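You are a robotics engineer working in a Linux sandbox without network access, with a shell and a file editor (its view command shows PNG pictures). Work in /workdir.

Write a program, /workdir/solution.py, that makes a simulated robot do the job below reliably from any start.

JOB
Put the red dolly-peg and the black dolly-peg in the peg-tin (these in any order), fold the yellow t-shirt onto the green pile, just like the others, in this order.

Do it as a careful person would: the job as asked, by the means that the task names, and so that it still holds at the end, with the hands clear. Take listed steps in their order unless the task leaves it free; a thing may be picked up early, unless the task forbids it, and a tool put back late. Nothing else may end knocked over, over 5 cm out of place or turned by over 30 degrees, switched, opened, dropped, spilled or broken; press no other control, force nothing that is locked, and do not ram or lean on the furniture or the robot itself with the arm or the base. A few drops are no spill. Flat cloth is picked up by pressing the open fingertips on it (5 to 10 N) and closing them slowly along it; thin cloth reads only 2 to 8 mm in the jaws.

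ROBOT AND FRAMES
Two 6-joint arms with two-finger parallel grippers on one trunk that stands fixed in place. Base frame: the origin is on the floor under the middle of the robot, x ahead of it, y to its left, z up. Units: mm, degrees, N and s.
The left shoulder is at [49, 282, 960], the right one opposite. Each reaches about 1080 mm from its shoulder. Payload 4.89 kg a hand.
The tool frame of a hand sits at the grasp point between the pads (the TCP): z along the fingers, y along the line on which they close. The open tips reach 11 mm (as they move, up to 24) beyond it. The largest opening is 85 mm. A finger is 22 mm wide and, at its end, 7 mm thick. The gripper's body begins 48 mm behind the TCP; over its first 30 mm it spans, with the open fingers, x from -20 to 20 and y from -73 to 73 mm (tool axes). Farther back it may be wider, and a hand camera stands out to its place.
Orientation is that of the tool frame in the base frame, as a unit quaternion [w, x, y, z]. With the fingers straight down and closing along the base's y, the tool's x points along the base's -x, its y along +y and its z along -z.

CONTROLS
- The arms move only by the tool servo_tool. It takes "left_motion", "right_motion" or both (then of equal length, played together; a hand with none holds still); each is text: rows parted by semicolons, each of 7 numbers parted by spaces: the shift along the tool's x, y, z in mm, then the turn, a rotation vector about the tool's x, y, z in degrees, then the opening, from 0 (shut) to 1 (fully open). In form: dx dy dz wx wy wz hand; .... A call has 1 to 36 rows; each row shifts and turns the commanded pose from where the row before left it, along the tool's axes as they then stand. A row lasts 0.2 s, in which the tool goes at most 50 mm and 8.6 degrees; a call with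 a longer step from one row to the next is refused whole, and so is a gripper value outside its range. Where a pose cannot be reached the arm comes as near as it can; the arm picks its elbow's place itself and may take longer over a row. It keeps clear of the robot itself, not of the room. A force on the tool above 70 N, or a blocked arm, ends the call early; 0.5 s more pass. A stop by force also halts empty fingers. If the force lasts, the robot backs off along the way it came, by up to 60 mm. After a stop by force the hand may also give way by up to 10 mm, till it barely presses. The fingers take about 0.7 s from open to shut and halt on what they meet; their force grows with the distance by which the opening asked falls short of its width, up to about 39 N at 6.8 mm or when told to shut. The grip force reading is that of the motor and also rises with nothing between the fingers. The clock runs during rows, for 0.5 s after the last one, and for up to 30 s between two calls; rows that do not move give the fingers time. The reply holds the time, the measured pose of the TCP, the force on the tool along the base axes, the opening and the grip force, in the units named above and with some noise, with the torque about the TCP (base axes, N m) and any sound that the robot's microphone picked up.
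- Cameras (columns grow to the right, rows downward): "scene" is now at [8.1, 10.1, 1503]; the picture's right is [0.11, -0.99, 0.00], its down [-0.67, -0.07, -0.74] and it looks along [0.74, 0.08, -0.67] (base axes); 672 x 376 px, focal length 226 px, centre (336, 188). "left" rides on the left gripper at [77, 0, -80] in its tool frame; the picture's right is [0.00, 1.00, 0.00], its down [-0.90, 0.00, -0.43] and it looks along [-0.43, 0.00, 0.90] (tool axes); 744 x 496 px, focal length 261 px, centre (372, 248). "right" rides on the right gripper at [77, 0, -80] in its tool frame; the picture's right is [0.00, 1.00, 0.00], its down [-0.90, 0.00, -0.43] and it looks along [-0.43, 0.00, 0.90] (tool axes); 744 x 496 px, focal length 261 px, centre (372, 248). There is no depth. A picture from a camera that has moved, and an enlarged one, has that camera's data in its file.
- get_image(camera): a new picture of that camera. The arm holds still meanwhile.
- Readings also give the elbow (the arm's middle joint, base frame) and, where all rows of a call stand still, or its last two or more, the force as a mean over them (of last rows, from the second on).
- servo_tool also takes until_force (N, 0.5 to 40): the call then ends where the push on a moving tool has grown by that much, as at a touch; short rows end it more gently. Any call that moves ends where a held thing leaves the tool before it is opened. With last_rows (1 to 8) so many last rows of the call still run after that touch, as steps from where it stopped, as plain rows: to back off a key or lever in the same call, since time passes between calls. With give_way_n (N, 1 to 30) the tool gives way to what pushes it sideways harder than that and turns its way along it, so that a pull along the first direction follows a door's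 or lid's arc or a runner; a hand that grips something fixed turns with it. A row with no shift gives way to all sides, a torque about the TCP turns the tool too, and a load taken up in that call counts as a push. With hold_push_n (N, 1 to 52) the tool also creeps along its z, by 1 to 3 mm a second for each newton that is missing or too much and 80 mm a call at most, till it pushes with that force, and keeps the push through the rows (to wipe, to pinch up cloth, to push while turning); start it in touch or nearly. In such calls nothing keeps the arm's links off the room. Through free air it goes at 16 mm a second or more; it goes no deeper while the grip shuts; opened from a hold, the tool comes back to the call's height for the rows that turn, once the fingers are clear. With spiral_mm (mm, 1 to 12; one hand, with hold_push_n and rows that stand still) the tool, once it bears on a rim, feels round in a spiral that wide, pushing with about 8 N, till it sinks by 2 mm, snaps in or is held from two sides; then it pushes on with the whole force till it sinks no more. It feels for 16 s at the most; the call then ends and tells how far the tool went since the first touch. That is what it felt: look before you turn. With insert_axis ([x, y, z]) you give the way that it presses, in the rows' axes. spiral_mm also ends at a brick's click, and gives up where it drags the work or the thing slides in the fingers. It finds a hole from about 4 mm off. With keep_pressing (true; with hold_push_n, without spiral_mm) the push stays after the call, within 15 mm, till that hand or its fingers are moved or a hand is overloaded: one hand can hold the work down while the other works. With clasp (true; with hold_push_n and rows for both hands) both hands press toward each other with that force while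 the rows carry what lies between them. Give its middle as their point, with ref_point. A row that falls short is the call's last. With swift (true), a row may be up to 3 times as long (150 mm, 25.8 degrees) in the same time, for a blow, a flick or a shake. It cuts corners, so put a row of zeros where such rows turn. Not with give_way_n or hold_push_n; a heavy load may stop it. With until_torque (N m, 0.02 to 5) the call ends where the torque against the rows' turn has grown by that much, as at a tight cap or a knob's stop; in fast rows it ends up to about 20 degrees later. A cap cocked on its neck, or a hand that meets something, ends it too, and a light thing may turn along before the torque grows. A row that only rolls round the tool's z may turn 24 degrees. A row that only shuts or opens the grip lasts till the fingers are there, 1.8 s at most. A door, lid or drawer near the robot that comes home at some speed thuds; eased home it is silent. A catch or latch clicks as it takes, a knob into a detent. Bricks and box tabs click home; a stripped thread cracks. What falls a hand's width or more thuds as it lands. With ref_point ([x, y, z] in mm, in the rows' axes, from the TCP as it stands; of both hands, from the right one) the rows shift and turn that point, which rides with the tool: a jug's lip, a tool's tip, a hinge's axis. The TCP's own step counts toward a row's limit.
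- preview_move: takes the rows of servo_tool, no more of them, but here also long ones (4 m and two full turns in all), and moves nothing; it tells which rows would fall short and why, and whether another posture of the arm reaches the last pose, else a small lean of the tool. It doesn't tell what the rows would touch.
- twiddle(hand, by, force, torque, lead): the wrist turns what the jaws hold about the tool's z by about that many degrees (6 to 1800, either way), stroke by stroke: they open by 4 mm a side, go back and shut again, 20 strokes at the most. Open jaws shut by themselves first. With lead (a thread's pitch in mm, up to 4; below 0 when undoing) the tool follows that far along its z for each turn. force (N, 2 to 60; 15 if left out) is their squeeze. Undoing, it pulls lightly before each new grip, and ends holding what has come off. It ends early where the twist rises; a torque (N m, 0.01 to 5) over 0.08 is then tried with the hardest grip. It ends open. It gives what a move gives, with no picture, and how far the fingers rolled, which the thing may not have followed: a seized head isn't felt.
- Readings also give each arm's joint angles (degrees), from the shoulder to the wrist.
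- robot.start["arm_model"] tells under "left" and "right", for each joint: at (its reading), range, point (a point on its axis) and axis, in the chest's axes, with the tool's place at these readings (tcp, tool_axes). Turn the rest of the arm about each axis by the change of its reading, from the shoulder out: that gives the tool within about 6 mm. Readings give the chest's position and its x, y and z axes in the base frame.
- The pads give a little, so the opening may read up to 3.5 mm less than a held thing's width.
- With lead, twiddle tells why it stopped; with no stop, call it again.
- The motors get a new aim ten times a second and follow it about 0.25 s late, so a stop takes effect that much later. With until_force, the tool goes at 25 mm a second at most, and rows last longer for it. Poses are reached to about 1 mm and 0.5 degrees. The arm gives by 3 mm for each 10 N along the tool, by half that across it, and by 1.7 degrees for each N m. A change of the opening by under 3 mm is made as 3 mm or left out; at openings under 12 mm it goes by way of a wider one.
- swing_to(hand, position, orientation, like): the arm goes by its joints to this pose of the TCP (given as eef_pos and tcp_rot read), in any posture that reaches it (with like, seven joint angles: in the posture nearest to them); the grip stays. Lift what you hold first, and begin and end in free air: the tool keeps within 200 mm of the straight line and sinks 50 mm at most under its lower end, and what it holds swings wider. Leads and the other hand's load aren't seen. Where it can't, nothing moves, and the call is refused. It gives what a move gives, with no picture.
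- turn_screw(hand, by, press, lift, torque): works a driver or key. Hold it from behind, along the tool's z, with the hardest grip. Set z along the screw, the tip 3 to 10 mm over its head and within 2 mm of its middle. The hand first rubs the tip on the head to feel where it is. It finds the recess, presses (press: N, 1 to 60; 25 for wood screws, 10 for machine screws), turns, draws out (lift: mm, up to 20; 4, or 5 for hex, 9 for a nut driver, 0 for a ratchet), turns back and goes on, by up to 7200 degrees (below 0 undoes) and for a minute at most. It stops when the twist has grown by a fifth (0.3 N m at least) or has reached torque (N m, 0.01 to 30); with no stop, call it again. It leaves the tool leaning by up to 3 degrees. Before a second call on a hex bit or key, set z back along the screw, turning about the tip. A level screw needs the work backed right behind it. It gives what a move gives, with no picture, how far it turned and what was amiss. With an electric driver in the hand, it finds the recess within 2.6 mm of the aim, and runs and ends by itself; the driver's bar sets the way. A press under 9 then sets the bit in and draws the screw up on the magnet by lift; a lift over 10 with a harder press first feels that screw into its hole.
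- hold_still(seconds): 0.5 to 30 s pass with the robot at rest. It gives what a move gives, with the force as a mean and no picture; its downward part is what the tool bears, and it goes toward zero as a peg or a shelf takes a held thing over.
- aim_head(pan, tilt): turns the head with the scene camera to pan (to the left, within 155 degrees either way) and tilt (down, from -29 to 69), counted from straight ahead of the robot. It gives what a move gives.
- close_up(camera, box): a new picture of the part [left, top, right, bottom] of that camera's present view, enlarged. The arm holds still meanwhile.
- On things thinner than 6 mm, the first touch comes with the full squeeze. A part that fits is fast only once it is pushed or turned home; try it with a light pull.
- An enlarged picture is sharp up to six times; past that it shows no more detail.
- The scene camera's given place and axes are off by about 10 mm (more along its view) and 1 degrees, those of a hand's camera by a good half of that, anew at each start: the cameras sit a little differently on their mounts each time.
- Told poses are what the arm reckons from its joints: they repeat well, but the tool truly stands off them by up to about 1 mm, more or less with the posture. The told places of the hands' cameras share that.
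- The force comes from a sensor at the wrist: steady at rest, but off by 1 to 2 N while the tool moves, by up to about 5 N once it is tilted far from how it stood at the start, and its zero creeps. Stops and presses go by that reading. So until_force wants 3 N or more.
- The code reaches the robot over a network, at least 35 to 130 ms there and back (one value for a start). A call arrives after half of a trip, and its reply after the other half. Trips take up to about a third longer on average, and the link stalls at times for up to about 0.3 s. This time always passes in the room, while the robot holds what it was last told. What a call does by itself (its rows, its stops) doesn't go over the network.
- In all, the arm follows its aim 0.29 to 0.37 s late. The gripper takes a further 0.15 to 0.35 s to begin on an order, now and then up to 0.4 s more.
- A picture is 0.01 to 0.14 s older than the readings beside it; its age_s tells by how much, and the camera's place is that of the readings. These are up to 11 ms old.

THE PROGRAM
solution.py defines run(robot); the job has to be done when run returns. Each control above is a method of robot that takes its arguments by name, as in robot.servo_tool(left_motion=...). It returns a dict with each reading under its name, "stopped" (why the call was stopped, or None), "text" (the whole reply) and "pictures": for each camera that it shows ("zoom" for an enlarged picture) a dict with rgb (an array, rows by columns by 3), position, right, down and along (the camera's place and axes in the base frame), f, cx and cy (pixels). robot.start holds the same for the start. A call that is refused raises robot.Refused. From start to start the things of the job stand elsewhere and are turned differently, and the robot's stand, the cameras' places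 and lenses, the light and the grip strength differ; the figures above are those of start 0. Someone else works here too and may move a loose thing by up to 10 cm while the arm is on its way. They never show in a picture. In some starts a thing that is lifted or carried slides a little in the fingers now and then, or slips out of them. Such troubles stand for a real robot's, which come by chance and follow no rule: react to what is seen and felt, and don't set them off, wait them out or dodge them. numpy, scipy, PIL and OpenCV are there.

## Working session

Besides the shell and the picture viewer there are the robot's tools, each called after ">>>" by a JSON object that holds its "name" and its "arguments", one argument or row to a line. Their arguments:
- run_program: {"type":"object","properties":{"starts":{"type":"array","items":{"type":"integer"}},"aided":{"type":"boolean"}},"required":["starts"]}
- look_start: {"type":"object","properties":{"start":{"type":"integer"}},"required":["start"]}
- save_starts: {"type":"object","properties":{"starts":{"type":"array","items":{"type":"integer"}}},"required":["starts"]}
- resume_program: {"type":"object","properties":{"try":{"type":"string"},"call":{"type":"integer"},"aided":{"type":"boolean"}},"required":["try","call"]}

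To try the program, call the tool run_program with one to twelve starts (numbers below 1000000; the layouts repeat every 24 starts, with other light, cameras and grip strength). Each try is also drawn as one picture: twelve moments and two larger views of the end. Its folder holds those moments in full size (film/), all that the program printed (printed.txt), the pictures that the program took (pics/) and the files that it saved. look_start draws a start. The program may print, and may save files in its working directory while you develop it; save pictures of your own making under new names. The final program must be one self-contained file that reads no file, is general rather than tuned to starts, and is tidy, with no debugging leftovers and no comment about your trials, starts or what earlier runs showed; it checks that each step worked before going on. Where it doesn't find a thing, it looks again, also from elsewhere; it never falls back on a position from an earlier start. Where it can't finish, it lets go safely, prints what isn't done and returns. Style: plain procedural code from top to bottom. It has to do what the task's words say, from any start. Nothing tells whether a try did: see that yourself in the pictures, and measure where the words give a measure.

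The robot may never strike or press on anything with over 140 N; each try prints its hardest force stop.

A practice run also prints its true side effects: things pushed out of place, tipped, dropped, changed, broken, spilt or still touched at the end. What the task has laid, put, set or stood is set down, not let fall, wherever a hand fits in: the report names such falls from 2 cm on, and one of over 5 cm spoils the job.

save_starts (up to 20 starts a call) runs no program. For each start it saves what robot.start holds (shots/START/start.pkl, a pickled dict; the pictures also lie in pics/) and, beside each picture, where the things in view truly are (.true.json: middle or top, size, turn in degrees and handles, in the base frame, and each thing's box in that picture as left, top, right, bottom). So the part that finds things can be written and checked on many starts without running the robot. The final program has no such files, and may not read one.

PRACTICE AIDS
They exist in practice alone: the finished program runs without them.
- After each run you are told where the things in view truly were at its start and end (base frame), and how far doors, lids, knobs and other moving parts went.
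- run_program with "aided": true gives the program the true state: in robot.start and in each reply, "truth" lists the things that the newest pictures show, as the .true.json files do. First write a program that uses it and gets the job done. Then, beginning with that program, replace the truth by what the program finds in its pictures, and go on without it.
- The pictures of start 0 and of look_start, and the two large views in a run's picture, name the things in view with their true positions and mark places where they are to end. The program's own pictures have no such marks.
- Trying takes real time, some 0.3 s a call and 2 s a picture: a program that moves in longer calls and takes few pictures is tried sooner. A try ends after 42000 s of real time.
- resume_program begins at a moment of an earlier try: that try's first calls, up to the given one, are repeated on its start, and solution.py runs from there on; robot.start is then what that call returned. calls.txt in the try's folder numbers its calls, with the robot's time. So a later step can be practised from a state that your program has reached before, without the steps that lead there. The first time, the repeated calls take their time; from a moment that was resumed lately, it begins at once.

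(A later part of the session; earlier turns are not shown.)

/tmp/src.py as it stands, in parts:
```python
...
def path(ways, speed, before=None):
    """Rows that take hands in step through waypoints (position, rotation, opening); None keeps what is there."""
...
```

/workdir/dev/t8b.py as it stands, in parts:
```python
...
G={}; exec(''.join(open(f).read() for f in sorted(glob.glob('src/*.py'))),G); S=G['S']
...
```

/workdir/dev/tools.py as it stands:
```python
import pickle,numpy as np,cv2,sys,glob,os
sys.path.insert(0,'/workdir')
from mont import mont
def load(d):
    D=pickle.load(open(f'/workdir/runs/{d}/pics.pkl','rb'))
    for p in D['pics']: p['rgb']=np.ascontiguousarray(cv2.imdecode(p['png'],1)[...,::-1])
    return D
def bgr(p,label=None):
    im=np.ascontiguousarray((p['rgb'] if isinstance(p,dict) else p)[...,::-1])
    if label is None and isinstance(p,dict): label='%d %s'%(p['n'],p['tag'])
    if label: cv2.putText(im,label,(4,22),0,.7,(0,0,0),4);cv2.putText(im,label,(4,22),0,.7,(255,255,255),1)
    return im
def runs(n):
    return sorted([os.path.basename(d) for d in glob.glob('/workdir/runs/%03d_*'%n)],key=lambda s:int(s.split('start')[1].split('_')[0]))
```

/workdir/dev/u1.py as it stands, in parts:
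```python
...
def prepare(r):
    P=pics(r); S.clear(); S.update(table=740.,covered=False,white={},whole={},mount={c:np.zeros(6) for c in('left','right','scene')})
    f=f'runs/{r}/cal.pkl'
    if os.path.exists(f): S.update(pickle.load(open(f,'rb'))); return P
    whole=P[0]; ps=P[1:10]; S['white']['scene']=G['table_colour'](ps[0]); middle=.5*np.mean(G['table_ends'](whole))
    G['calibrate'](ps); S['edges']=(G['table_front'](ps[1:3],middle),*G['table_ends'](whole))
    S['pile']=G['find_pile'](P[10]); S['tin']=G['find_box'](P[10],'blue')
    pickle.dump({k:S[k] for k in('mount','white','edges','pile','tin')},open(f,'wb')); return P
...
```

View /workdir/v/a.png

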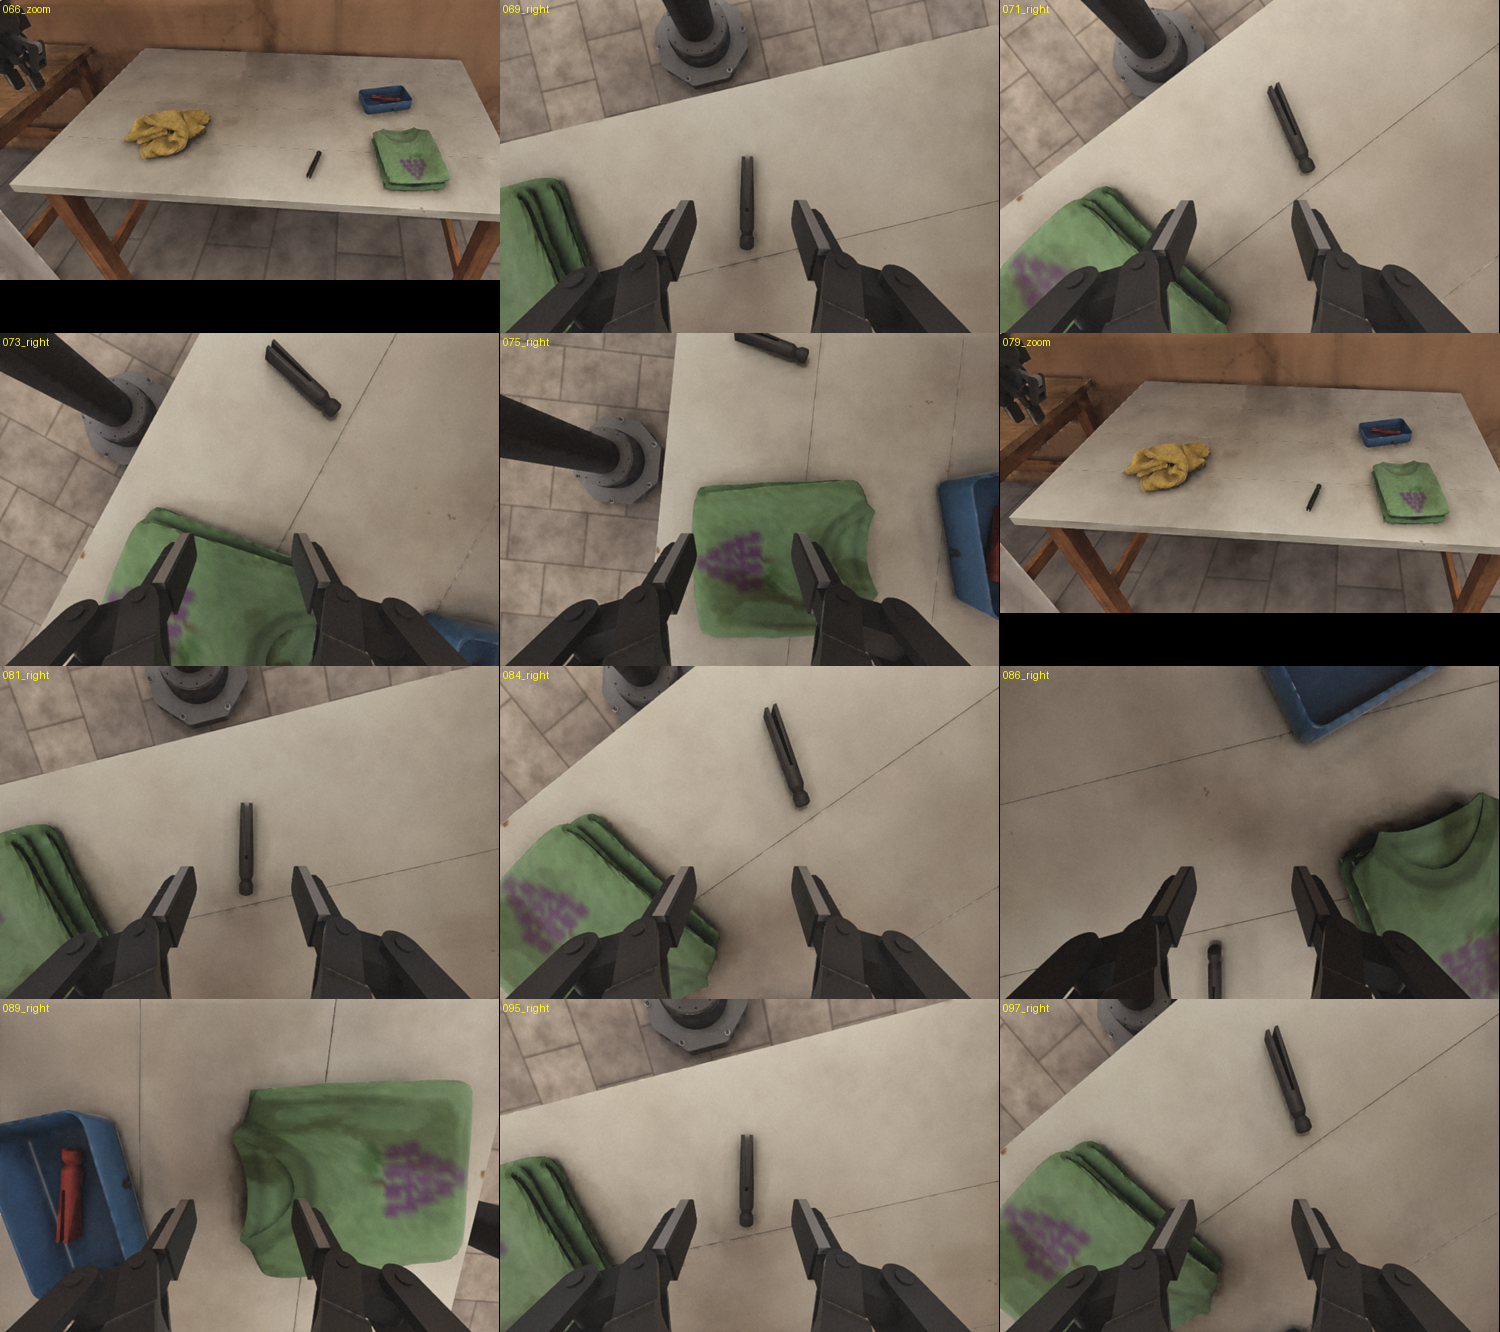

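```bash
cd /workdir && cat dev/t8b.py | head -40; time python3 dev/u1.py 20; cat runs/020_start163/pics/069_right.json
```

```text
import sys; sys.path.insert(0,'dev')
from tools import *
G={}; exec(''.join(open(f).read() for f in sorted(glob.glob('src/*.py'))),G); S=G['S']
def setup(p,r=None):
    S.update(mount=p['mount'],white=p['white'],table=740.0)
    if r:
        l=[l for l in open(f'runs/{r}/log.txt') if 'edges' in l][0]
        import re; v=[np.array(eval(x)) for x in re.findall(r'\[[^\]]*\]',l)[:3]]; S.update(edges=tuple(v[0]),tin=v[1],pile=v[2])
def top(p,low,high,z=743.,step=1.0,truth=True):
    cells=G['grid'](low,high,step); im=np.clip(G['from_above'](p,p['rgb'],cells,z)*150/S['white'].get(p['camera'],np.array([165,155,140.])),0,255).astype(np.uint8)[::-1,::-1,::-1].copy()
    t=[t for t in p['truth'] or [] if 'yellow' in t['name']]
    if t and truth:
        for c in t[0]['own_corners']+[t[0]['neck']]: cv2.circle(im,(int((high[1]-c[1])/step),int((high[0]-c[0])/step)),3,(0,0,255),-1)
    return im
if __name__=='__main__':
    ims=[]
    for r in ('008_start3','008_start5','008_start13'):
        D=load(r); ps=[p for p in D['pics'] if p['camera']!='scene'][-2:]
        for p in ps: setup(p); ims.append(top(p,(580,-270),(1100,290)))
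        p=[p for p in D['pics'] if p['tag'].startswith('hold') and p['camera']=='left'][-1]; ims.append(bgr(p)[:,92:652])
    mont(ims,'v/a.png',3)
020_start144 (np.float64(590.0), np.float64(-705.0), np.float64(705.0)) [ 757. -358.  -11.  199.  171.   40.]
020_start146 (np.float64(590.0), np.float64(-710.0), np.float64(700.0)) [ 791. -304.    3.  201.  170.   40.]
020_start148 (np.float64(590.0), np.float64(-705.0), np.float64(705.0)) [ 786. -327.   -1.  199.  170.   40.]
020_start150 (np.float64(588.0), np.float64(-800.0), np.float64(600.0)) [ 791. -424.  -26.  195.  170.   40.]
020_start151 (np.float64(590.0), np.float64(-705.0), np.float64(700.0)) [ 836. -325.  -12.  196.  170.   40.]
020_start153 (np.float64(590.0), np.float64(-985.0), np.float64(375.0)) [ 785. -701.  -14.  195.  166.   33.]
020_start156 (np.float64(590.0), np.float64(-705.0), np.float64(700.0)) [ 815. -401.   17.  202.  169.   39.]
020_start157 (np.float64(590.0), np.float64(-955.0), np.float64(450.0)) [ 775. -526.   20.  202.  165.   39.]
020_start158 (np.float64(640.0), np.float64(-755.0), np.float64(650.0)) [ 801. -376.    8.  201.  169.   40.]
020_start160 (np.float64(590.0), np.float64(-705.0), np.float64(700.0)) [ 785. -292.   19.  202.  168.   39.]
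020_start163 (np.float64(590.0), np.float64(-505.0), np.float64(900.0)) [ 750. -195.    8.  199.  170.   40.]
020_start165 (np.float64(590.0), np.float64(-705.0), np.float64(700.0)) [ 780. -254.   23.  202.  169.   40.]
{"position": [679.6, 84.9, 947.6], "right": [0.2328, 0.9725, -0.0067], "down": [0.9725, -0.2328, 0.0078], "along": [0.006, -0.0084, -1.0], "f": 260.6, "cx": 372.0, "cy": 248.0, "age_s": 0.039}
real	0m50.640s
user	1m33.610s
sys	0m1.572s
```

```bash
cd /workdir && cat src/d_shirt.py src/f_pile.py
```

```text
# ---------------------------------------------------------------- seeing the shirt

CELL = 2.0
BODY_WIDTH, BODY_LENGTH = 316.0, 438.0


def cloth_pixels(picture):
    """The pixels that show the yellow shirt, with its print."""
    if "cloth" not in picture:
        masks = colours(picture)
        parts = blobs(morph(masks["yellow"], cv2.MORPH_CLOSE, 2), 40)
        cloth = np.any([part for part in parts if part.sum() > 0.05 * parts[0].sum()] or [masks["yellow"] & False], 0)
        bridged = morph(cloth | masks["purple"], cv2.MORPH_CLOSE, 5) & morph(masks["purple"], cv2.MORPH_DILATE, 6)
        picture["cloth"] = ndimage.binary_fill_holes(ndimage.binary_propagation(cloth, mask=cloth | bridged))
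    return picture["cloth"]


def table_cells():
    near, right, left = S["edges"]
    return grid((near - 60, right), (1300.0, left), CELL)


def value_at(image, spots):
    """An image of the table's cells, read at spots."""
    index = (np.asarray(spots) - (S["edges"][0] - 60, S["edges"][1])) / CELL
    return ndimage.map_coordinates(image, np.moveaxis(index, -1, 0), order=1, mode="nearest")


def clear_pixels(picture):
    """The pixels in which a hand's own fingers cannot be."""
    rows, columns = np.indices(picture["rgb"].shape[:2])
    return (rows < picture["cy"] + 0.14 * picture["f"]) | (np.abs(columns - picture["cx"]) > 0.9 * picture["f"])


def footprint(pictures, level, pixels=cloth_pixels):
    """The cells that the shirt, or another thing's pixels, cover at a level over the table in all pictures that show them."""
    cells, z = table_cells(), S["table"] + level
    shown, denied = np.zeros((2, *cells.shape[:2]), bool)
    for picture in pictures:
        cloth = pixels(picture)
        shown |= from_above(picture, cloth, cells, z) > 0.5
        if picture["camera"] != "scene":
            denied |= from_above(picture, clear_pixels(picture) & ~cloth, cells, z) > 0.5
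    parts = blobs(morph(shown & ~denied, cv2.MORPH_OPEN, 1), 300)
    return ndimage.binary_fill_holes(parts[0]) if parts else None


def heights(pictures, mask, base):
    """The height of the cloth over each cell, from where its weave matches in two pictures."""
    part = ndimage.find_objects(morph(mask, cv2.MORPH_DILATE, 8).astype(int))[0]
    cells, weight = table_cells()[part], morph(mask, cv2.MORPH_ERODE, 1)[part].astype(np.float32)
    shades = [np.log(cv2.GaussianBlur(p["rgb"].astype(np.float32), (0, 0), 0.6)[..., :2].mean(2) + 6.0) for p in pictures]
    levels = np.arange(-4.0, 70.0, 2.0)
    scores = []
    for level in levels:
        seen = [from_above(p, shade, cells, S["table"] + base + level) for p, shade in zip(pictures, shades)]
        a, b = (np.clip(s - cv2.GaussianBlur(s, (0, 0), 2.5), -0.05, 0.05) * weight for s in seen)
        ab, aa, bb = (cv2.GaussianBlur(v, (0, 0), 4.0) for v in (a * b, a * a, b * b))
        scores.append(ab / np.sqrt(aa * bb + 1e-12) - 0.001 * level)
    result = np.zeros(mask.shape)
    result[part] = ndimage.median_filter(levels[np.argmax(scores, 0)], 5)
    return result * mask


def outline_of(mask):
    """Points about 2 mm apart round a footprint, anticlockwise."""
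    contour = max(cv2.findContours(mask.astype(np.uint8), cv2.RETR_EXTERNAL, cv2.CHAIN_APPROX_NONE)[0], key=len)[:, 0]
    points = ndimage.gaussian_filter1d(table_cells()[contour[:, 1], contour[:, 0]], 1.5, axis=0, mode="wrap")
    points = points if cv2.contourArea(points.astype(np.float32), True) > 0 else points[::-1]
    along = np.concatenate([[0.0], np.cumsum(np.linalg.norm(np.diff(points, axis=0), axis=1))])
    return np.stack([np.interp(np.arange(0.0, along[-1], CELL), along, points[:, k]) for k in (0, 1)], 1)


def corners_of(outline):
    """The outline's outer corners as (tip, outward direction, degrees by which the outline turns there)."""
    before, after = outline - np.roll(outline, 17, 0), np.roll(outline, -17, 0) - outline
    turn = wrap(np.degrees(np.arctan2(*after.T[::-1]) - np.arctan2(*before.T[::-1])))
    peaks = np.nonzero((turn >= ndimage.maximum_filter1d(turn, 25, mode="wrap")) & (turn > 27))[0]
    return [(outline[k], unit(unit(before[k]) - unit(after[k])), turn[k]) for k in peaks]


def describe(pictures, level=3.0, base=0.0):
    """What two pictures from above show of the shirt, or None."""
    mask = footprint(pictures, base + level)
    if mask is None:
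        return None
    cells, outline = table_cells(), outline_of(mask)
    printed = np.any([from_above(p, colours(p)["purple"], cells, S["table"] + base + level) > 0.5 for p in pictures], 0)
    inside = CELL * (ndimage.distance_transform_edt(mask) - ndimage.distance_transform_edt(~mask) + 0.5 - mask)
    return dict(spots=cells[mask], middle=cells[mask].mean(0), outline=outline, corners=corners_of(outline), inside=inside,
                height=heights(pictures, mask, base), print=cells[printed & (inside > 6)])


def look_down(middle):
    """Pictures of both hands' cameras from high over the near half of the table, either side of a y."""
    goals = {}
    for hand in HANDS:
        position = above((S["edges"][0] + 140, middle + 150.0 * SIDE[hand]), 390.0)
        while reach_left(hand, position, tool(0.0, 9.0)) < 10:
            position[:2] -= 10.0 * direction(outward(hand, position))
        goals[hand] = position, tool(0.0, 9.0), FULL_OPENING
    travel(goals)
    return [take(hand) for hand in HANDS]


def look_at_shirt(middle=None, level=3.0, base=0.0):
    """The shirt as seen from above a y, or else from above where the scene camera shows it."""
    for _ in range(4):
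        if middle is None:
            travel({hand: parked(hand) for hand in HANDS})
            rough = footprint([table_view()], 10.0)
            middle = np.mean(S["edges"][1:]) if rough is None else table_cells()[rough][:, 1].mean()
        seen = describe(look_down(middle), level, base)
        if seen is not None and abs(seen["middle"][1] - middle) < 130:
            return seen
        middle = seen and seen["middle"][1]
    raise GiveUp("the shirt was not found on the table")


def hanging_shirt():
    """How far the shirt hangs below the two hands that hold it, and whether its print faces the robot."""
    top = np.mean([held_spot(hand) for hand in HANDS], 0)
    picture = take("scene", [top + (x, y, z) for x in (-60, 60) for y in (-340, 340) for z in (-520, 60)])
    cloth = cloth_pixels(picture)
    if not cloth.any():
        return 400.0, True
    origin, ways = rays(picture, np.argwhere(cloth)[:, ::-1])
    lowest = np.percentile(origin[2] + ways[:, 2] * (top[0] - origin[0]) / ways[:, 0], 0.1)
    return np.clip(top[2] - lowest, 150.0, 450.0), colours(picture)["purple"][cloth].mean() > 0.004


def find_hem(seen):
    """The flaw and the two corners of the edge that is most like a hem: flat, straight and between two parallel sides."""
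    best = np.inf, None, None
    ups = np.arange(30.0, 160.0, 25.0)
    for first, second in itertools.permutations(seen["corners"], 2):
        span = second[0] - first[0]
        length, inward = np.linalg.norm(span), leftward(unit(span))
        if not 235 < length < 345:
            continue
        edge = first[0] + np.linspace(0.08, 0.92, 16)[:, None] * span
        bulge = value_at(seen["inside"], edge)
        height = np.median(value_at(seen["height"], edge[2:-2] + np.array([16.0, 26.0, 36.0, 50.0, 70.0])[:, None, None] * inward))
        sides = np.array([value_at(seen["inside"], corner[0] + ups[:, None] * inward) for corner in (first, second)]).T
        slopes, starts = np.polyfit(ups, sides, 1)
        flaw = (abs(length - 305) / 30 + np.maximum(bulge / 15, -bulge / 4).mean() + max(height - 4, 0) / 3
                + (sides - starts - ups[:, None] * slopes).std(0).sum() / 2 + 8 * abs(slopes.sum()) + 4 * np.abs(slopes).max()
                + np.maximum(np.abs(starts - 3) - 8, 0).sum() / 5 + max(85000 - CELL ** 2 * len(seen["spots"]), 0) / 6000)
        if flaw < best[0]:
            best = flaw, first, second
    return best


def sleeve_ends(seen, first, second):
    """The tips that stand out farthest to either side of the body, well away from the hem between two spots."""
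    across = unit(second - first)
    up = (seen["outline"] - first) @ leftward(across)
    upper = seen["outline"][up >= min(0.45 * up.max(), up.max())]
    return [tip_toward(seen, upper, unit(side * across + 0.25 * leftward(across))) for side in (-1, 1)]


def trailing_tips(seen, ahead):
    """Of a shirt that was laid out in a direction, the tip that hung lowest and the held end that is farther from it."""
    lowest = tip_toward(seen, seen["outline"], -ahead)
    along = seen["outline"] @ ahead
    leading = seen["outline"][along > along.max() - 0.35 * np.ptp(along)]
    ends = [tip_toward(seen, leading, unit(side * leftward(ahead) + 0.3 * ahead)) for side in (-1, 1)]
    return [lowest, max(ends, key=lambda end: np.linalg.norm(end[0] - lowest[0]))]


def tip_toward(seen, points, way):
    """The outline's farthest point in a direction and the outward direction of the cloth that ends there."""
    tip = points[np.argmax(points @ way)]
    return tip, unit(tip - seen["spots"][np.linalg.norm(seen["spots"] - tip, axis=1) < 45].mean(0))


def far_tips(seen, turn):
    """The two ends of the footprint along its longest line, turned by some degrees."""
    outline = seen["outline"]
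    distances = np.linalg.norm(outline[:, None] - outline, axis=2)
    a, b = np.unravel_index(distances.argmax(), distances.shape)
    way = direction(heading(outline[a] - outline[b]) + turn)
    return [(outline[np.argmax(side * outline @ way)], side * way) for side in (-1, 1)]


def to_table(lie, local):
    """Spots of the shirt (across to its left, up from its hem) on the table, for a lie (x, y, heading, skew)."""
    local, ahead = np.asarray(local, float), direction(lie[2])
    return np.asarray(lie[:2]) + local[..., :1] * (leftward(ahead) + lie[3] * ahead) + local[..., 1:] * ahead


def to_shirt(lie, spots):
    ahead = direction(lie[2])
    across = (spots - lie[:2]) @ leftward(ahead)
    return np.stack([across, (spots - lie[:2]) @ ahead - lie[3] * across], -1)


def fit_shirt(seen):
    """The lie (x, y, heading, skew, width, where the hem ends) of an open shirt that fits best, and its misfit in mm."""
    def misfit(lie):
        half = [(lie[4] / 2, up) for up in range(50, 231, 30)] + [(across, lie[5]) for across in (20, 60, 100, 130)]
        half += [(125, 406), (100, 417), (75, 428), (52, BODY_LENGTH - 2), (15, 424)]
        local = np.array(half + [(-across, up) for across, up in half])
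        return np.append(value_at(seen["inside"], to_table(lie, local)),
                         [0.4 * (lie[4] - BODY_WIDTH), 0.2 * (lie[5] - 10), 20 * lie[3]])

    fits = [least_squares(misfit, [*seen["middle"] - 230 * direction(turn), turn, 0.0, BODY_WIDTH, 10.0], loss="soft_l1",
                          f_scale=4.0, x_scale=(1, 1, 0.3, 0.005, 1, 1), max_nfev=40)
            for turn in range(0, 360, 45)]
    best = min(fits, key=lambda fit: fit.cost)
    return best.x, np.abs(best.fun).mean()


def unevenness(seen, lie):
    """The height of the highest folds on the shirt's body."""
    return np.percentile(value_at(seen["height"], to_table(lie, grid((-120, 60), (121, 380), 8.0))), 95)


# ---------------------------------------------------------------- sliding and turning the pile

def look_at_pile():
    """Find the pile anew from above; once the shirt covers it, that counts as a part of it, at the offset first seen."""
    def pixels(picture):
        green = morph(colours(picture)["green"] | (S["covered"] & cloth_pixels(picture)), cv2.MORPH_CLOSE, 2)
        return ndimage.binary_fill_holes(green)

    pile = S["pile"].copy()
    for middle in pile[1] + np.array([0.0, 200.0, -200.0]):
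        mask = footprint(look_down(middle), pile[5] - 4.0, pixels)
        if mask is not None and mask.sum() * CELL ** 2 > 0.8 * np.prod(BOX_SIZES["green"][:2]):
            middle, length, width, turn = rectangle(outline_of(mask))
            turn = wrap(turn - pile[2], 180 if length > width + 20 else 90)
            if S["covered"]:
                S["offset"] = S["offset"] or (np.clip(to_shirt([*pile[:3], 0.0], middle), -25, 25), np.clip(turn, -8, 8))
                pile[2] += turn - S["offset"][1]
                pile[:2] = to_table([*middle, pile[2], 0.0], -S["offset"][0])
            else:
                S["offset"] = None
                pile[:5] = *middle, pile[2] + turn, length, width
            S["pile"] = pile
            S.setdefault("home", pile)
            say('pile', pile, [(t['centre'], t['yaw']) for t in LOG['truth'] or [] if 'folded' in t['name']])
            return pile
    raise GiveUp("the pile was not found")


def push_pile(shift, turn):
    """Push the pile with two fingertips low on one of its sides, as nearly by a shift and a turn as that side allows."""
    pile = S["pile"]
    turn = np.clip(turn, -np.linalg.norm(shift) / 6, np.linalg.norm(shift) / 6)
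    quarters = round(wrap(heading(shift) - pile[2] - turn / 2) / 90)
    inward = pile[2] + 90 * quarters
    slant = np.clip(wrap(heading(shift) - inward - turn / 2), -26.0, 26.0)
    way = direction(inward + turn / 2 + slant)
    depth, side = pile[3:5][::-1 if quarters % 2 else 1] / 2
    aside = np.clip(-depth * np.tan(np.radians(slant)) - depth ** 2 * np.radians(turn) / (shift @ way), 62 - side, side - 62)
    stations = [(0.0, 28.0, 110.0), (0.0, 28.0, 4.0)] + [(share, 0.0, 4.0) for share in (0.0, 0.25, 0.5, 0.75, 1.0)]
    stations += [(1.0, 26.0, 8.0), (1.0, 30.0, 110.0)]
    for part, pitch, hand, flip in itertools.product((1.0, 0.5, 0.25), (22.0, 10.0, 0.0), HANDS[::-1], (1, -1)):
        poses = []
        for share, gap, height in stations:
            facing = direction(inward + part * share * turn)
            spot = pile[:2] + part * share * (shift @ way) * way - (depth + 4.0 + gap) * facing + aside * leftward(facing)
            poses.append(tips_at(spot, height, tool(heading(flip * facing), flip * pitch), FULL_OPENING))
        if all(possible(hand, pose, ["tin"]) for pose in poses):
            say('push', part, hand, pitch, flip, shift, turn, slant, aside)
            travel({hand: poses[0], OTHER[hand]: parked(OTHER[hand])})
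            move({hand: poses[1:]}, speed=130.0)
            S["pile"] = pile + part * np.array([*(shift @ way) * way, turn, 0, 0, 0])
            return True
    return False


def twisting_way(hand, inward, stroke, pitch, flip):
    """Waypoints on which shut fingertips push low on one side of the pile, near its corner, and go round with it."""
    pile = S["pile"]
    depth, side = pile[3:5][::-1 if round((inward - pile[2]) / 90) % 2 else 1] / 2
    stations = [(0.0, 26.0, 100.0), (0.0, 26.0, 4.0)] + [(share, 0.0, 4.0) for share in np.linspace(0.0, 1.0, 9)]
    way = []
    for share, gap, height in stations + [(1.0, 24.0, 8.0), (1.0, 28.0, 100.0)]:
        facing = direction(inward + share * (stroke + 3.0 * np.sign(stroke)))
        spot = pile[:2] - (depth + 8.0 + gap) * facing - np.sign(stroke) * (side - 35.0) * leftward(facing)
        way.append(carried(hand, spot, height, tool(heading(flip * facing), flip * pitch), 0.0))
        fingers = way[-1][1][:, 2]
        if not possible(hand, way[-1], ["tin"]) or fingers[:2] @ facing < 0.15 or fingers[2] > -0.77:
            return None
    return way if np.abs(np.diff([posture(hand, *pose[:2])[1] for pose in way])).max() < 90 else None


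def turn_pile(turn):
    """Twist the pile on the spot between both hands, by as much of a turn as the arms allow in one stroke.

    The fingers slant, to touch the lowest shirt alone; less so while a hand's camera has to pass over the yellow one."""
    pile = S["pile"]
    pitches = (30.0, 24.0, 18.0) if S["covered"] else (24.0, 18.0)
    for stroke in np.sign(turn) * np.array([size for size in (abs(turn), *range(120, 0, -10)) if size <= min(abs(turn), 120)]):
        for inward in pile[2] + np.arange(0.0, 360.0, 90.0):
            options = [[way for pitch in pitches for flip in (1, -1)
                        for way in [twisting_way(hand, inward + 90 * (1 - SIDE[hand]), stroke, pitch, flip)] if way] for hand in HANDS]
            for ways in itertools.product(*options):
                if arms_gap(*([arm_balls(hand, *pose[:2]) for pose in way] for hand, way in zip(HANDS, ways))) > 55:
                    say('cage', turn, stroke, wrap(inward), [round(np.degrees(np.arccos(-w[k][1][2, 2]))) for w in ways for k in (2, -3)])
                    travel({hand: way[0] for hand, way in zip(HANDS, ways)})
                    move({hand: way[1:] for hand, way in zip(HANDS, ways)}, speed=130.0)
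                    S["pile"] = pile + np.array([0, 0, stroke, 0, 0, 0])
                    return True
    return False


def slide_pile(goal, tolerance):
    """Slide the pile to a goal (x, y, heading); tell whether it stands there."""
    for pushes in range(6):
        pile = look_at_pile()
        if np.linalg.norm(goal[:2] - pile[:2]) < tolerance:
            return True
        if pushes == 5 or not push_pile(goal[:2] - pile[:2], wrap(goal[2] - pile[2])):
            return False


def face_pile(goal):
    """Turn the pile, long turns anticlockwise, till its collars point along a heading; tell whether they do."""
    for strokes in range(7):
        turn = wrap(goal - S["pile"][2] - 60.0) + 60.0
        if abs(turn) < 8.0:
            return True
        if strokes == 6 or not (turn_pile(turn) or (turn > 120 and turn_pile(turn - 360.0))):
            return False
        look_at_pile()


def make_room():
    """Slide the pile aside if it stands where the shirt is to be spread."""
    pile, y = S["pile"], max(-435.0, S["edges"][1] + 135)
    if pile[1] > y + 35:
        slide_pile(np.array([min(pile[0], S["edges"][0] + 190), y, pile[2]]), 35.0)


def fetch_pile(y):
    """Slide the pile to a y near the table's edge, where both hands reach it, and turn its collars to the robot."""
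    slide_pile(np.array([S["edges"][0] + 150, y, S["pile"][2]]), 25.0)
    if not face_pile(180.0) and abs(wrap(S["pile"][2] - 180.0)) > 20:
        raise GiveUp("the pile could not be turned")


def pile_is_home(distance=45.0, turn=25.0):
    home = S.get("home", S["pile"])
    return np.linalg.norm(S["pile"][:2] - home[:2]) < distance and abs(wrap(S["pile"][2] - home[2])) < turn


def return_pile():
    """Turn and slide the pile back to how it stood."""
    look_at_pile()
    for _ in range(2):
        if abs(wrap(S["home"][2] - S["pile"][2])) > 15:
            face_pile(S["home"][2])
        slide_pile(S["home"], 20.0)
        if pile_is_home(30.0, 18.0):
            return
```

```bash
cd /workdir && cat src/e_cloth.py
```

```text
# ---------------------------------------------------------------- handling cloth

def tips_at(spot, height, rotation, opening):
    """The tool pose whose lowest point stands at a height, with the fingertips over a spot."""
    position = above(spot, 0.0) - tip_reach(opening) * rotation[..., 2]
    position[..., 2] = S["table"] + height - (rotation[..., 2, :] @ hand_shape(opening).T).min(-1)
    return position, rotation, opening


def carried(hand, spot, height, rotation, room=26.0):
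    """A waypoint with the shut fingertips over a spot and room to open them, leant outward as far as the arm's reach asks."""
    leant = spin([*leftward(direction(outward(hand, spot))), 0], -np.arange(0.0, 84.0, 2.0)) @ rotation
    position = tips_at(spot, height, leant, room)[0]
    k = np.argmax(np.minimum(reach_left(hand, position, leant), 14.0))
    return position[k], leant[k], 0.0


def possible(hand, pose, boxes=("pile", "tin")):
    """Whether the arm reaches a pose, with its gripper clear of the pile and the tin."""
    points = pose[0] + hand_shape(max(pose[2], 26.0)) @ pose[1].T
    return reach_left(hand, *pose[:2]) > 5 and not any(
        ((box_distance(S[box], points) < 10) & (points[:, 2] < S["table"] + S[box][5] + 1.5)).any() for box in boxes)


def ground(spot):
    """The height over the table of what lies under the cloth at a spot."""
    return S["pile"][5] + 2.0 if box_distance(S["pile"], spot) < 0 else 0.0


def stop(spot, height, turn=0.0, tilt=(0.0, 0.0)):
    """A stop on a hand's way: it has turned by some degrees there, and its fingers point aside by a vector of degrees."""
    return spot, height, turn, np.asarray(tilt)


def job(spot, closing, stops, weight=0.3, upright=False):
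    """A pinch at a spot, best closing along a heading, and the stops through which it is carried."""
    return dict(spot=spot, closing=closing, stops=stops, weight=weight, upright=upright)


def stances(hand, task):
    """The ways (cost, yaw, pitch, share of the tilts) in which a hand reaches a job's spot with both fingertips level."""
    offset, pitch = grid((-180, -35), (180, 36), 5.0).reshape(-1, 2).T
    yaw = wrap(offset + task["closing"])
    rotation = tool(yaw, pitch)
    low, high = (tips_at(task["spot"], ground(task["spot"]) + height, rotation, 30.0)[0] for height in (0.0, 70.0))
    fits = np.minimum(reach_left(hand, low, rotation), reach_left(hand, high, rotation)) > 8
    cost = (np.abs(pitch) + task["weight"] * np.abs(wrap(offset + 90, 180))
            + 0.3 * np.maximum(np.abs(posture(hand, low, rotation)[1]) - 100, 0))
    best = {}
    for k in np.argsort(cost):
        if fits[k]:
            best.setdefault((round(offset[k] / 22.5), round(pitch[k] / 15)), (cost[k], yaw[k], pitch[k]))
    shares = (1.0, 0.6, 0.2) if task["stops"][-1][3].any() else (1.0,)
    return [(way[0] + 25.0 * (1 - share), *way[1:], share) for way in best.values() for share in shares]


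def route(hand, task, yaw, pitch, share):
    """A hand's way of doing a job, or None if the arm cannot go it."""
    rotation, stops = tool(yaw, pitch), task["stops"]
    pitches = np.linspace(pitch, 0.0 if task["upright"] else np.clip(pitch, -20.0, 20.0), len(stops))
    wanted = [tool(yaw + turn, kept, share * np.linalg.norm(tilt), heading(tilt)) for (_, _, turn, tilt), kept in zip(stops, pitches)]
    way = [carried(hand, spot, height, best) for (spot, height, _, _), best in zip(stops, wanted)]
    if stops[-1][0][0] < S["edges"][0]:
        # Beyond the table's edge the gripper's body may sink below the top, so that the tips still end low.
        position, tilted, _ = way[-1]
        position[2] = min(position[2], S["table"] + stops[-1][1] + 20.0 - 22.0 * tilted[2, 2])
    poses = [tips_at(task["spot"], ground(task["spot"]), rotation, 30.0)] + way
    if not all(possible(hand, pose) for pose in poses) or np.abs(np.diff([posture(hand, *pose[:2])[1] for pose in poses])).max() > 150:
        return None
    poses.append(drawn_back(hand, way[-1], 90.0, 0.0))
    return dict(spot=task["spot"], yaw=yaw, rotation=rotation, way=way, balls=[arm_balls(hand, *pose[:2]) for pose in poses],
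                lean=max(np.degrees(Rotation.from_matrix(pose[1] @ best.T).magnitude()) for pose, best in zip(way, wanted)))


def plan_hands(tasks):
    """The cost and the routes of the best way in which hands do their jobs together, or (inf, None)."""
    routes = {}
    options = [[(hand, way) for way in stances(hand, task)] for hand, task in tasks.items()]
    for choice in sorted(itertools.product(*options), key=lambda choice: sum(way[0] for _, way in choice))[:4000]:
        for hand, way in choice:
            if (hand, way) not in routes:
                routes[hand, way] = route(hand, tasks[hand], *way[1:])
        plan = {option[0]: routes[option] for option in choice}
        if all(plan.values()) and (len(plan) == 1 or arms_gap(*(plan[hand]["balls"] for hand in HANDS)) > 18):
            return sum(way[0] + 0.3 * plan[hand]["lean"] + 0.1 * np.linalg.norm(plan[hand]["spot"] - arm_base(hand)[:2])
                       for hand, way in choice), plan
    return np.inf, None


def cheapest(plans):
    return min(plans, key=lambda pair: pair[0], default=(np.inf, None))


def plan_jobs(*jobs):
    """Share one or two jobs between the hands in the best way."""
    return cheapest(plan_hands(dict(zip(hands, jobs))) for hands in (HANDS, HANDS[::-1]))


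def holds_cloth(hand):
    return S["aim"][hand][2] < 1 and grip_width(hand) > 0.9


def held_spot(hand):
    position, rotation = S["aim"][hand][:2]
    return position + 22.0 * rotation[:, 2]


def through(*steps):
    return {hand: [step[hand] for step in steps] for hand in steps[0]}


def pinch(plan, opening, thickness=0.0, least=2.4):
    """Press the open fingertips on the cloth and close them along it, anew and wider where a hand gets too little."""
    def poses(height, width):
        return {hand: tips_at(plan[hand]["spot"], ground(plan[hand]["spot"]) + thickness + height, plan[hand]["rotation"], width)
                for hand in hands}

    hands = list(plan)
    travel({**{hand: parked(hand) for hand in HANDS}, **poses(70.0, opening)})
    for wide in (opening, opening + 10.0):
        rows = path(poses(9.0, wide), 130.0)
        steps = [poses(height, wide) for height in (4.0, 1.0, -0.5)]
        steps += [poses(0.2 if k % 2 == 0 else -0.5, width) for k, width in enumerate((0.8 * wide, 0.6 * wide, 13.0, 0, 0, 0, 0))]
        play({hand: rows[hand] + [step[hand] for step in steps] for hand in hands})
        weak = [hand for hand in hands if holds_cloth(hand) and grip_width(hand) >= least and S["reply"][hand + "_finger_force"] < 15]
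        if weak:
            play({hand: [(*S["aim"][hand][:2], width) for width in (max(grip_width(hand), 3.5) + 2.0, 0.0)] for hand in weak})
        hands = [hand for hand in hands if not holds_cloth(hand) or grip_width(hand) < least]
        if not hands or wide > opening:
            break
        play(through(poses(3.0, wide), poses(9.0, wide + 10.0), poses(9.0, wide + 10.0)))
        least = 0.0
    return all(holds_cloth(hand) for hand in plan)


def drawn_back(hand, pose, distance, opening):
    """A pose with the fingers open and drawn back out of the cloth, within the arm's reach."""
    position = pose[0] - distance * unit(pose[1][:, 2] - 0.3 * UP)
    position[:2] -= np.clip(6.0 - posture(hand, position, pose[1])[0], 0, 40) * direction(outward(hand, position))
    return position, pose[1], opening


def let_go(rows, opening=28.0):
    """Play rows for the hands, then open the fingers and draw them back; tell whether that went as meant."""
    stopped = play({hand: rows[hand] + [drawn_back(hand, rows[hand][-1], distance, opening) for distance in (0.0, 12.0, 40.0, 70.0)]
                    for hand in rows})
    if stopped:
        set_down()
    return not stopped


def set_down():
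    """Lay down whatever cloth the hands still hold: in place if it is low, else drawn out over the free table by one hand."""
    holding = [hand for hand in HANDS if holds_cloth(hand)]
    if holding and held_spot(holding[0])[2] > S["table"] + 140:
        hand, other = holding[0], OTHER[holding[0]]
        set_opening({other: 40.0})
        move({other: [(place(other) + [*-60 * direction(outward(other, place(other))), 40], None, None), parked(other)]}, 400.0)
        upright = tool(outward(hand, place(hand)))
        middle, way = np.array([S["edges"][0] + 170, work_middle() + 50]), np.array([0.0, SIDE[hand]])
        move({hand: [carried(hand, middle + along * way, height, upright)
                     for along, height in ((-120, 480.0), (-120, 400.0), (60, 170.0), (240, 20.0))]})
    elif holding:
        move({hand: carried(hand, held_spot(hand)[:2], ground(held_spot(hand)) + 15.0, S["aim"][hand][1]) for hand in holding})
    set_opening({hand: max(S["aim"][hand][2], 34.0) for hand in HANDS})


def carry(plan, opening, thickness=0.0, least=0.0, speed=170.0):
    """Pinch, go the planned routes and let go; tell whether that went as planned."""
    if not (plan and pinch(plan, opening, thickness, least)):
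        set_down()
        return False
    return let_go(path({hand: plan[hand]["way"] for hand in plan}, speed))


# ---------------------------------------------------------------- spreading the shirt

def work_middle():
    """The y at which the shirt is spread and folded."""
    return float(np.clip(max(S["pile"][1] + 410.0, S["tin"][1] + 235.0), 0.0, 150.0))


def firm_spots(seen, depth):
    """The spots well inside the shirt's outline that have level ground under them."""
    spots = seen["spots"]
    inside = value_at(seen["inside"], spots) * ((np.abs(box_distance(S["pile"], spots)) > 20) & (spots[:, 0] > S["edges"][0] + 22))
    return spots[inside >= min(depth, inside.max())]


def drag_near(seen):
    """Draw the whole shirt over the table to where both hands reach it."""
    shift = np.array([S["edges"][0] + 170, work_middle()]) - seen["middle"]
    spots, closing = firm_spots(seen, 18.0), heading(far_tips(seen, 0.0)[0][1]) + 90
    for lead in (0.0, 0.25, 0.5, 1.0) if len(seen["spots"]) * CELL ** 2 < 50000 else (1.0, 0.5, 0.0):
        spot = spots[np.linalg.norm(spots - seen["middle"] - lead * shift, axis=1).argmin()]
        height = 14.0 + (S["pile"][5] + 20) * (box_distance(S["pile"], np.linspace(spot, spot + shift, 12)).min() < 50)
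        plan = plan_jobs(job(spot, closing, [stop(spot, height), stop(spot + 0.9 * shift, height), stop(spot + shift, 14.0)]))[1]
        if plan:
            return carry(plan, 45.0, 3.0)
    raise GiveUp("the shirt lies out of reach")


def shake_out():
    """Undo the shirt's folds: lift it with one hand and draw it out over the table, then again by the end that hung lowest."""
    way = direction(180.0)
    for _ in range(2):
        seen = look_at_shirt(None, 8.0)
        spots = firm_spots(seen, 16.0)
        spot = spots[np.argmax(spots @ way - 0.3 * np.abs((spots - seen["middle"]) @ leftward(way)))]
        near = np.array([S["edges"][0] + 170, spot[1]])
        plan = plan_jobs(job(spot, heading(way) + 90, [stop(spot, ground(spot) + 60), stop(near, 470.0)], 0.1, True))[1]
        say('shake', spot, plan and {h: (round(r['yaw']), round(r['lean'])) for h, r in plan.items()})
        if plan is None:
            drag_near(seen)
        elif pinch(plan, 28.0, 2.0, 0.0):
            move({hand: plan[hand]["way"] for hand in plan}, speed=260.0)
            way = np.array([0.0, -SIDE[next(iter(plan))]])
        set_down()


def plan_hold(tips, inset, by_hem, swapped=False):
    """Plan to pinch two tips of the shirt and to lift it up between the hands, which face the robot side by side."""
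    plans = []
    for left, right in (tips, tips[::-1]):
        spots = dict(left=left[0] - inset * left[1], right=right[0] - inset * right[1])
        start, span = (spots["left"] + spots["right"]) / 2, spots["left"] - spots["right"]
        turn, apart = wrap(90 - heading(span)), np.linalg.norm(span) - 4
        if abs(turn) > 115 or (swapped and turn > -45):
            continue
        shift = np.array([S["edges"][0] + 130, work_middle()]) - start
        tasks = {}
        for hand, tip in zip(HANDS, (left, right)):
            stops = [stop(start + share * shift + SIDE[hand] * apart / 2 * direction(heading(span) + share * turn),
                          55 + 415 * share, share * turn) for share in (0.0, 0.25, 0.5, 0.75, 1.0)]
            tasks[hand] = job(spots[hand], heading(tip[1]) if by_hem else heading(span) + 90, stops, upright=True)
        plans.append(plan_hands(tasks))
    return cheapest(plans)


def both(middle, height, apart, line):
    """Waypoints that hold the shirt out along a heading (from the right hand to the left), each hand turned with it."""
    ways = {}
    for hand in HANDS:
        spot = middle + SIDE[hand] * apart / 2 * direction(line)
        ways[hand] = carried(hand, spot, height, tool(np.clip(line + S["twist"][hand], *outward(hand, spot) + np.array([-145, 145]))))
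    return ways


def hold_up(plan):
    """Lift the pinched shirt between the hands and pull it taut; return how far apart they are, or None if it slips."""
    if move({hand: plan[hand]["way"] for hand in HANDS}, speed=300.0) or not all(map(holds_cloth, HANDS)):
        return None
    S["twist"] = {hand: heading(-S["aim"][hand][1][:, 0]) - 90 for hand in HANDS}
    middle = (held_spot("left") + held_spot("right"))[:2] / 2
    apart = np.linalg.norm(held_spot("left") - held_spot("right"))
    play(through(*[both(middle, 470.0, wide, 90.0) for wide in np.arange(apart + 10, max(apart + 20, 540.0), 10.0)]), until_force=3.2)
    return np.linalg.norm(held_spot("left") - held_spot("right")) - 8.0 if all(map(holds_cloth, HANDS)) else None


def laying_way(end, way, apart, length):
    """Waypoints that lower the held shirt till it touches and draw it out along a heading, to end at a spot."""
    ahead, line = direction(way), wrap(way, 180) + 90
    stops = [(length + 25, length + 25), (length - 5, length - 10)]
    stops += [(share * length, 6 + share * (length - 16)) for share in (0.75, 0.5, 0.25, 0.1, 0.0)]
    middle = (held_spot("left") + held_spot("right"))[:2] / 2
    turning = [both(middle + share * (end - stops[0][0] * ahead - middle), 470.0, apart, 90 + share * (line - 90))
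               for share in ((0.33, 0.67) if abs(line - 90) > 35 else ())]
    return through(*turning, *[both(end - behind * ahead, height, apart, line) for behind, height in stops])


def plan_laying(apart, length, ways, outline, margin, square):
    """Where the hands end and their heading on the way there, so that an outline (behind, aside) lies free and in reach."""
    near, _, left = S["edges"]
    ends = grid((near + 10, max(S["pile"][1] + 140, -200)), (1100.0, left - 100), 10.0).reshape(-1, 1, 2)
    choices = []
    for way in ways:
        ahead, across = direction(way), direction(wrap(way, 180) + 90)
        points = ends - outline[:, :1] * ahead + outline[:, 1:] * across
        room = np.min([box_distance(S["pile"], points) - 15, box_distance(S["tin"], points) - 15,
                       points[..., 0] - near - margin, left - 10 - points[..., 1]], 0).min(1)
        far = np.max([np.linalg.norm(ends[:, 0] - back * ahead + SIDE[hand] * apart / 2 * across - arm_base(hand)[:2], axis=1)
                      for hand in HANDS for back in (0.0, length + 25)], 0)
        if square:
            cost = far + 6.0 * abs(wrap(way, 180)) - 8 * np.minimum(room, 0) + np.abs(ends[:, 0, 1] - work_middle())
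        else:
            cost = far + 0.5 * abs(wrap(way, 180)) - 3 * np.minimum(room, 0) + 20 * np.maximum(far - 1058, 0)
        choices += [(cost[k], ends[k, 0], way) for k in np.argsort(cost)[:40]]
    for _, end, way in sorted(choices, key=lambda choice: choice[0]):
        poses = laying_way(end, way, apart, length)
        if (all(possible(hand, pose) for hand in HANDS for pose in poses[hand])
                and arms_gap(*([arm_balls(hand, *pose[:2]) for pose in poses[hand]] for hand in HANDS)) > 18):
            return end, way
    return None


def lay_out(apart, by_hem):
    """Lay the held shirt out; return where the hands ended and their heading, or None.

    Hanging by its hem with its front to the robot, it is laid face down. With its back to the robot it is laid sideways,
    so that the hands can change corners."""
    length, print_shows = hanging_shirt()
    ways, margin = np.arange(-30.0, 31.0, 7.5), np.clip(415.0 - length, 10.0, 30.0)
    half = [(behind, max(apart / 2 + 25, 200) if behind < 100 else 200) for behind in np.linspace(-15, length, 7)]
    if by_hem and print_shows:
        ways, margin = ways + 180, 14.0
        half = [(-15, 160), (100, 160), (210, 185), (255, 215), (295, 225), (320, 205), (345, 175), (370, 140), (388, 95), (405, 52)]
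    elif by_hem:
        ways, margin, half = [-89.0], 25.0, [(behind, 160) for behind in (-12, 200, length)]
    outline = np.array([(behind, aside * k) for behind, aside in half for k in (-1, 0, 1)])
    plan = plan_laying(apart, length, ways, outline, margin, by_hem and print_shows)
    say('lay', plan, apart, length, print_shows)
    if plan is None:
        set_down()
        return None
    rows = path(laying_way(*plan, apart, length), 230.0)
    for hand in HANDS if by_hem else ():
        position, rotation, _ = rows[hand][-1]
        rows[hand] += [(position - drop * UP, rotation, width) for drop, width in ((4, 0), (6, 0), (6.7, 16), (6, 28), (6.7, 34))]
    return plan if let_go(rows, 34.0 if by_hem else 28.0) else None


def next_hold(seen, held, laid, rounds):
    """The name of the next hold and the two tips that it takes, after a hold that was laid out or after none."""
    flaw, *hem = find_hem(seen)
    say('flaw', flaw)
    if flaw < 5.0 and (held == "sleeves" or (held == "hem" and abs(laid[1]) < 120)):
        return "hem", hem
    if flaw < 8.5:
        return "sleeves", sleeve_ends(seen, hem[0][0], hem[1][0])
    if held == "hem":
        return "sleeves", sleeve_ends(seen, laid[0], laid[0] + leftward(direction(laid[1])))
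    if held and rounds % 4 != 3:
        return "sleeves", trailing_tips(seen, direction(laid[1]))
    return "tips", far_tips(seen, 70.0 * bool(held))


def spread_shirt():
    """Lift the shirt by two tips, by its sleeves and by its hem in turn, till it lies flat; return what is seen and its lie."""
    held, laid, tries = None, None, 0
    for rounds in range(20):
        seen = look_at_shirt(laid and laid[0][1] - 200 * direction(laid[1])[1])
        lie, misfit = fit_shirt(seen)
        say('fit', lie, misfit, unevenness(seen, lie), len(seen["print"]))
        if (misfit < min(2.2 + 0.5 * tries, 3.5) and unevenness(seen, lie) < min(11 + 2 * tries, 16)
                and len(seen["print"]) < 60 and abs(wrap(lie[2])) < 45 and lie[5] < min(26 + 6 * tries, 45)):
            return seen, lie
        step, tips = next_hold(seen, held, laid, rounds)
        by_hem = step == "hem"
        cost, plan = plan_hold(tips, 26.0 if by_hem else 20.0, by_hem, by_hem and held == "hem")
        for inset in () if by_hem or not held else (40.0, 65.0):
            plan = plan or plan_hold(tips, inset, False)[1]
        tag(step); say('cost', cost, np.array([tip[0] for tip in tips]), plan and {h: (r['spot'].round().tolist(), round(r['yaw']), round(r['lean'])) for h, r in plan.items()})
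        astray = np.linalg.norm(seen["middle"] - (S["edges"][0] + 170, work_middle()))
        if (plan is None and astray > 70) or (not held and cost > 215 and astray > 150):
            drag_near(seen)
            held = laid = None
            continue
        for turn in (30.0, -30.0, 60.0, -60.0, 90.0):
            if plan is None:
                step, by_hem, plan = "tips", False, plan_hold(far_tips(seen, turn), 20.0, False)[1]
        apart = hold_up(plan) if plan and pinch(plan, 33.0 if by_hem else 32.0) else None
        if apart is None:
            set_down()
        laid = apart and lay_out(apart, by_hem)
        held = laid and step
        tries += by_hem
    raise GiveUp("the shirt could not be spread out")
```

```bash
cd /workdir && cat > dev/u8.py <<'E'
import sys; sys.path.insert(0,'dev')
from u1 import *
P=prepare('020_start163'); np.set_printoptions(precision=2,suppress=True)
bb=G['best_bar']
def spy(*a):
    r=bb(*a); print('    bar',round(r[0],2),r[1].round(),r[2]); return r
G['best_bar']=spy
near=None
for p in P:
    if 65<p['n']<103 and p['n'] not in(78,91):
        print(p['n'],p['camera']); r=G['find_peg'](p,'black',None if p['camera']=='scene' else near); near=r and r[0]
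E
python3 dev/u8.py
```

```text
66 scene
    bar 0.67 [719.  75. 748.] 166.5
    bar 0.08 [ 657. -213.  788.] 145.5
69 right
    bar 0.63 [751. -12. 748.] 142.5
    bar 0.35 [ 771. -112.  788.] 82.5
71 right
    bar 0.45 [ 744. -101.  748.] 118.5
    bar 0.33 [ 731. -150.  788.] 97.5
73 right
    bar 0.47 [717.  75. 748.] 165.0
    bar 0.62 [ 709. -169.  788.] 96.0
75 right
    bar 0.77 [ 628. -238.  748.] 76.5
    bar 0.42 [ 654. -191.  788.] 66.0
79 scene
    bar 0.68 [719.  75. 748.] 166.5
    bar 0.08 [ 658. -216.  788.] 144.0
81 right
    bar 0.7 [770. -15. 748.] 144.0
    bar 0.36 [ 799. -124.  788.] 81.0
84 right
    bar 0.48 [870.   1. 748.] 166.5
    bar 0.45 [ 786. -110.  788.] 121.5
86 right
    bar 0.72 [ 860. -181.  748.] 94.5
    bar 0.61 [ 729. -137.  788.] 33.0
89 right
    bar 0.6 [776. -97. 748.] 118.5
    bar 0.54 [ 797. -129.  788.] 120.0
92 scene
    bar 0.67 [719.  75. 748.] 166.5
    bar 0.07 [ 650. -159.  788.] 52.5
95 right
    bar 0.62 [773. -18. 748.] 144.0
    bar 0.38 [ 797. -108.  788.] 120.0
97 right
    bar 0.57 [872.  -4. 748.] 165.0
    bar 0.53 [ 786. -110.  788.] 118.5
99 right
    bar 0.7 [ 859. -180.  748.] 94.5
    bar 0.6 [ 727. -138.  788.] 31.5
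102 right
    bar 0.6 [776. -97. 748.] 118.5
    bar 0.51 [ 795. -127.  788.] 120.0
```

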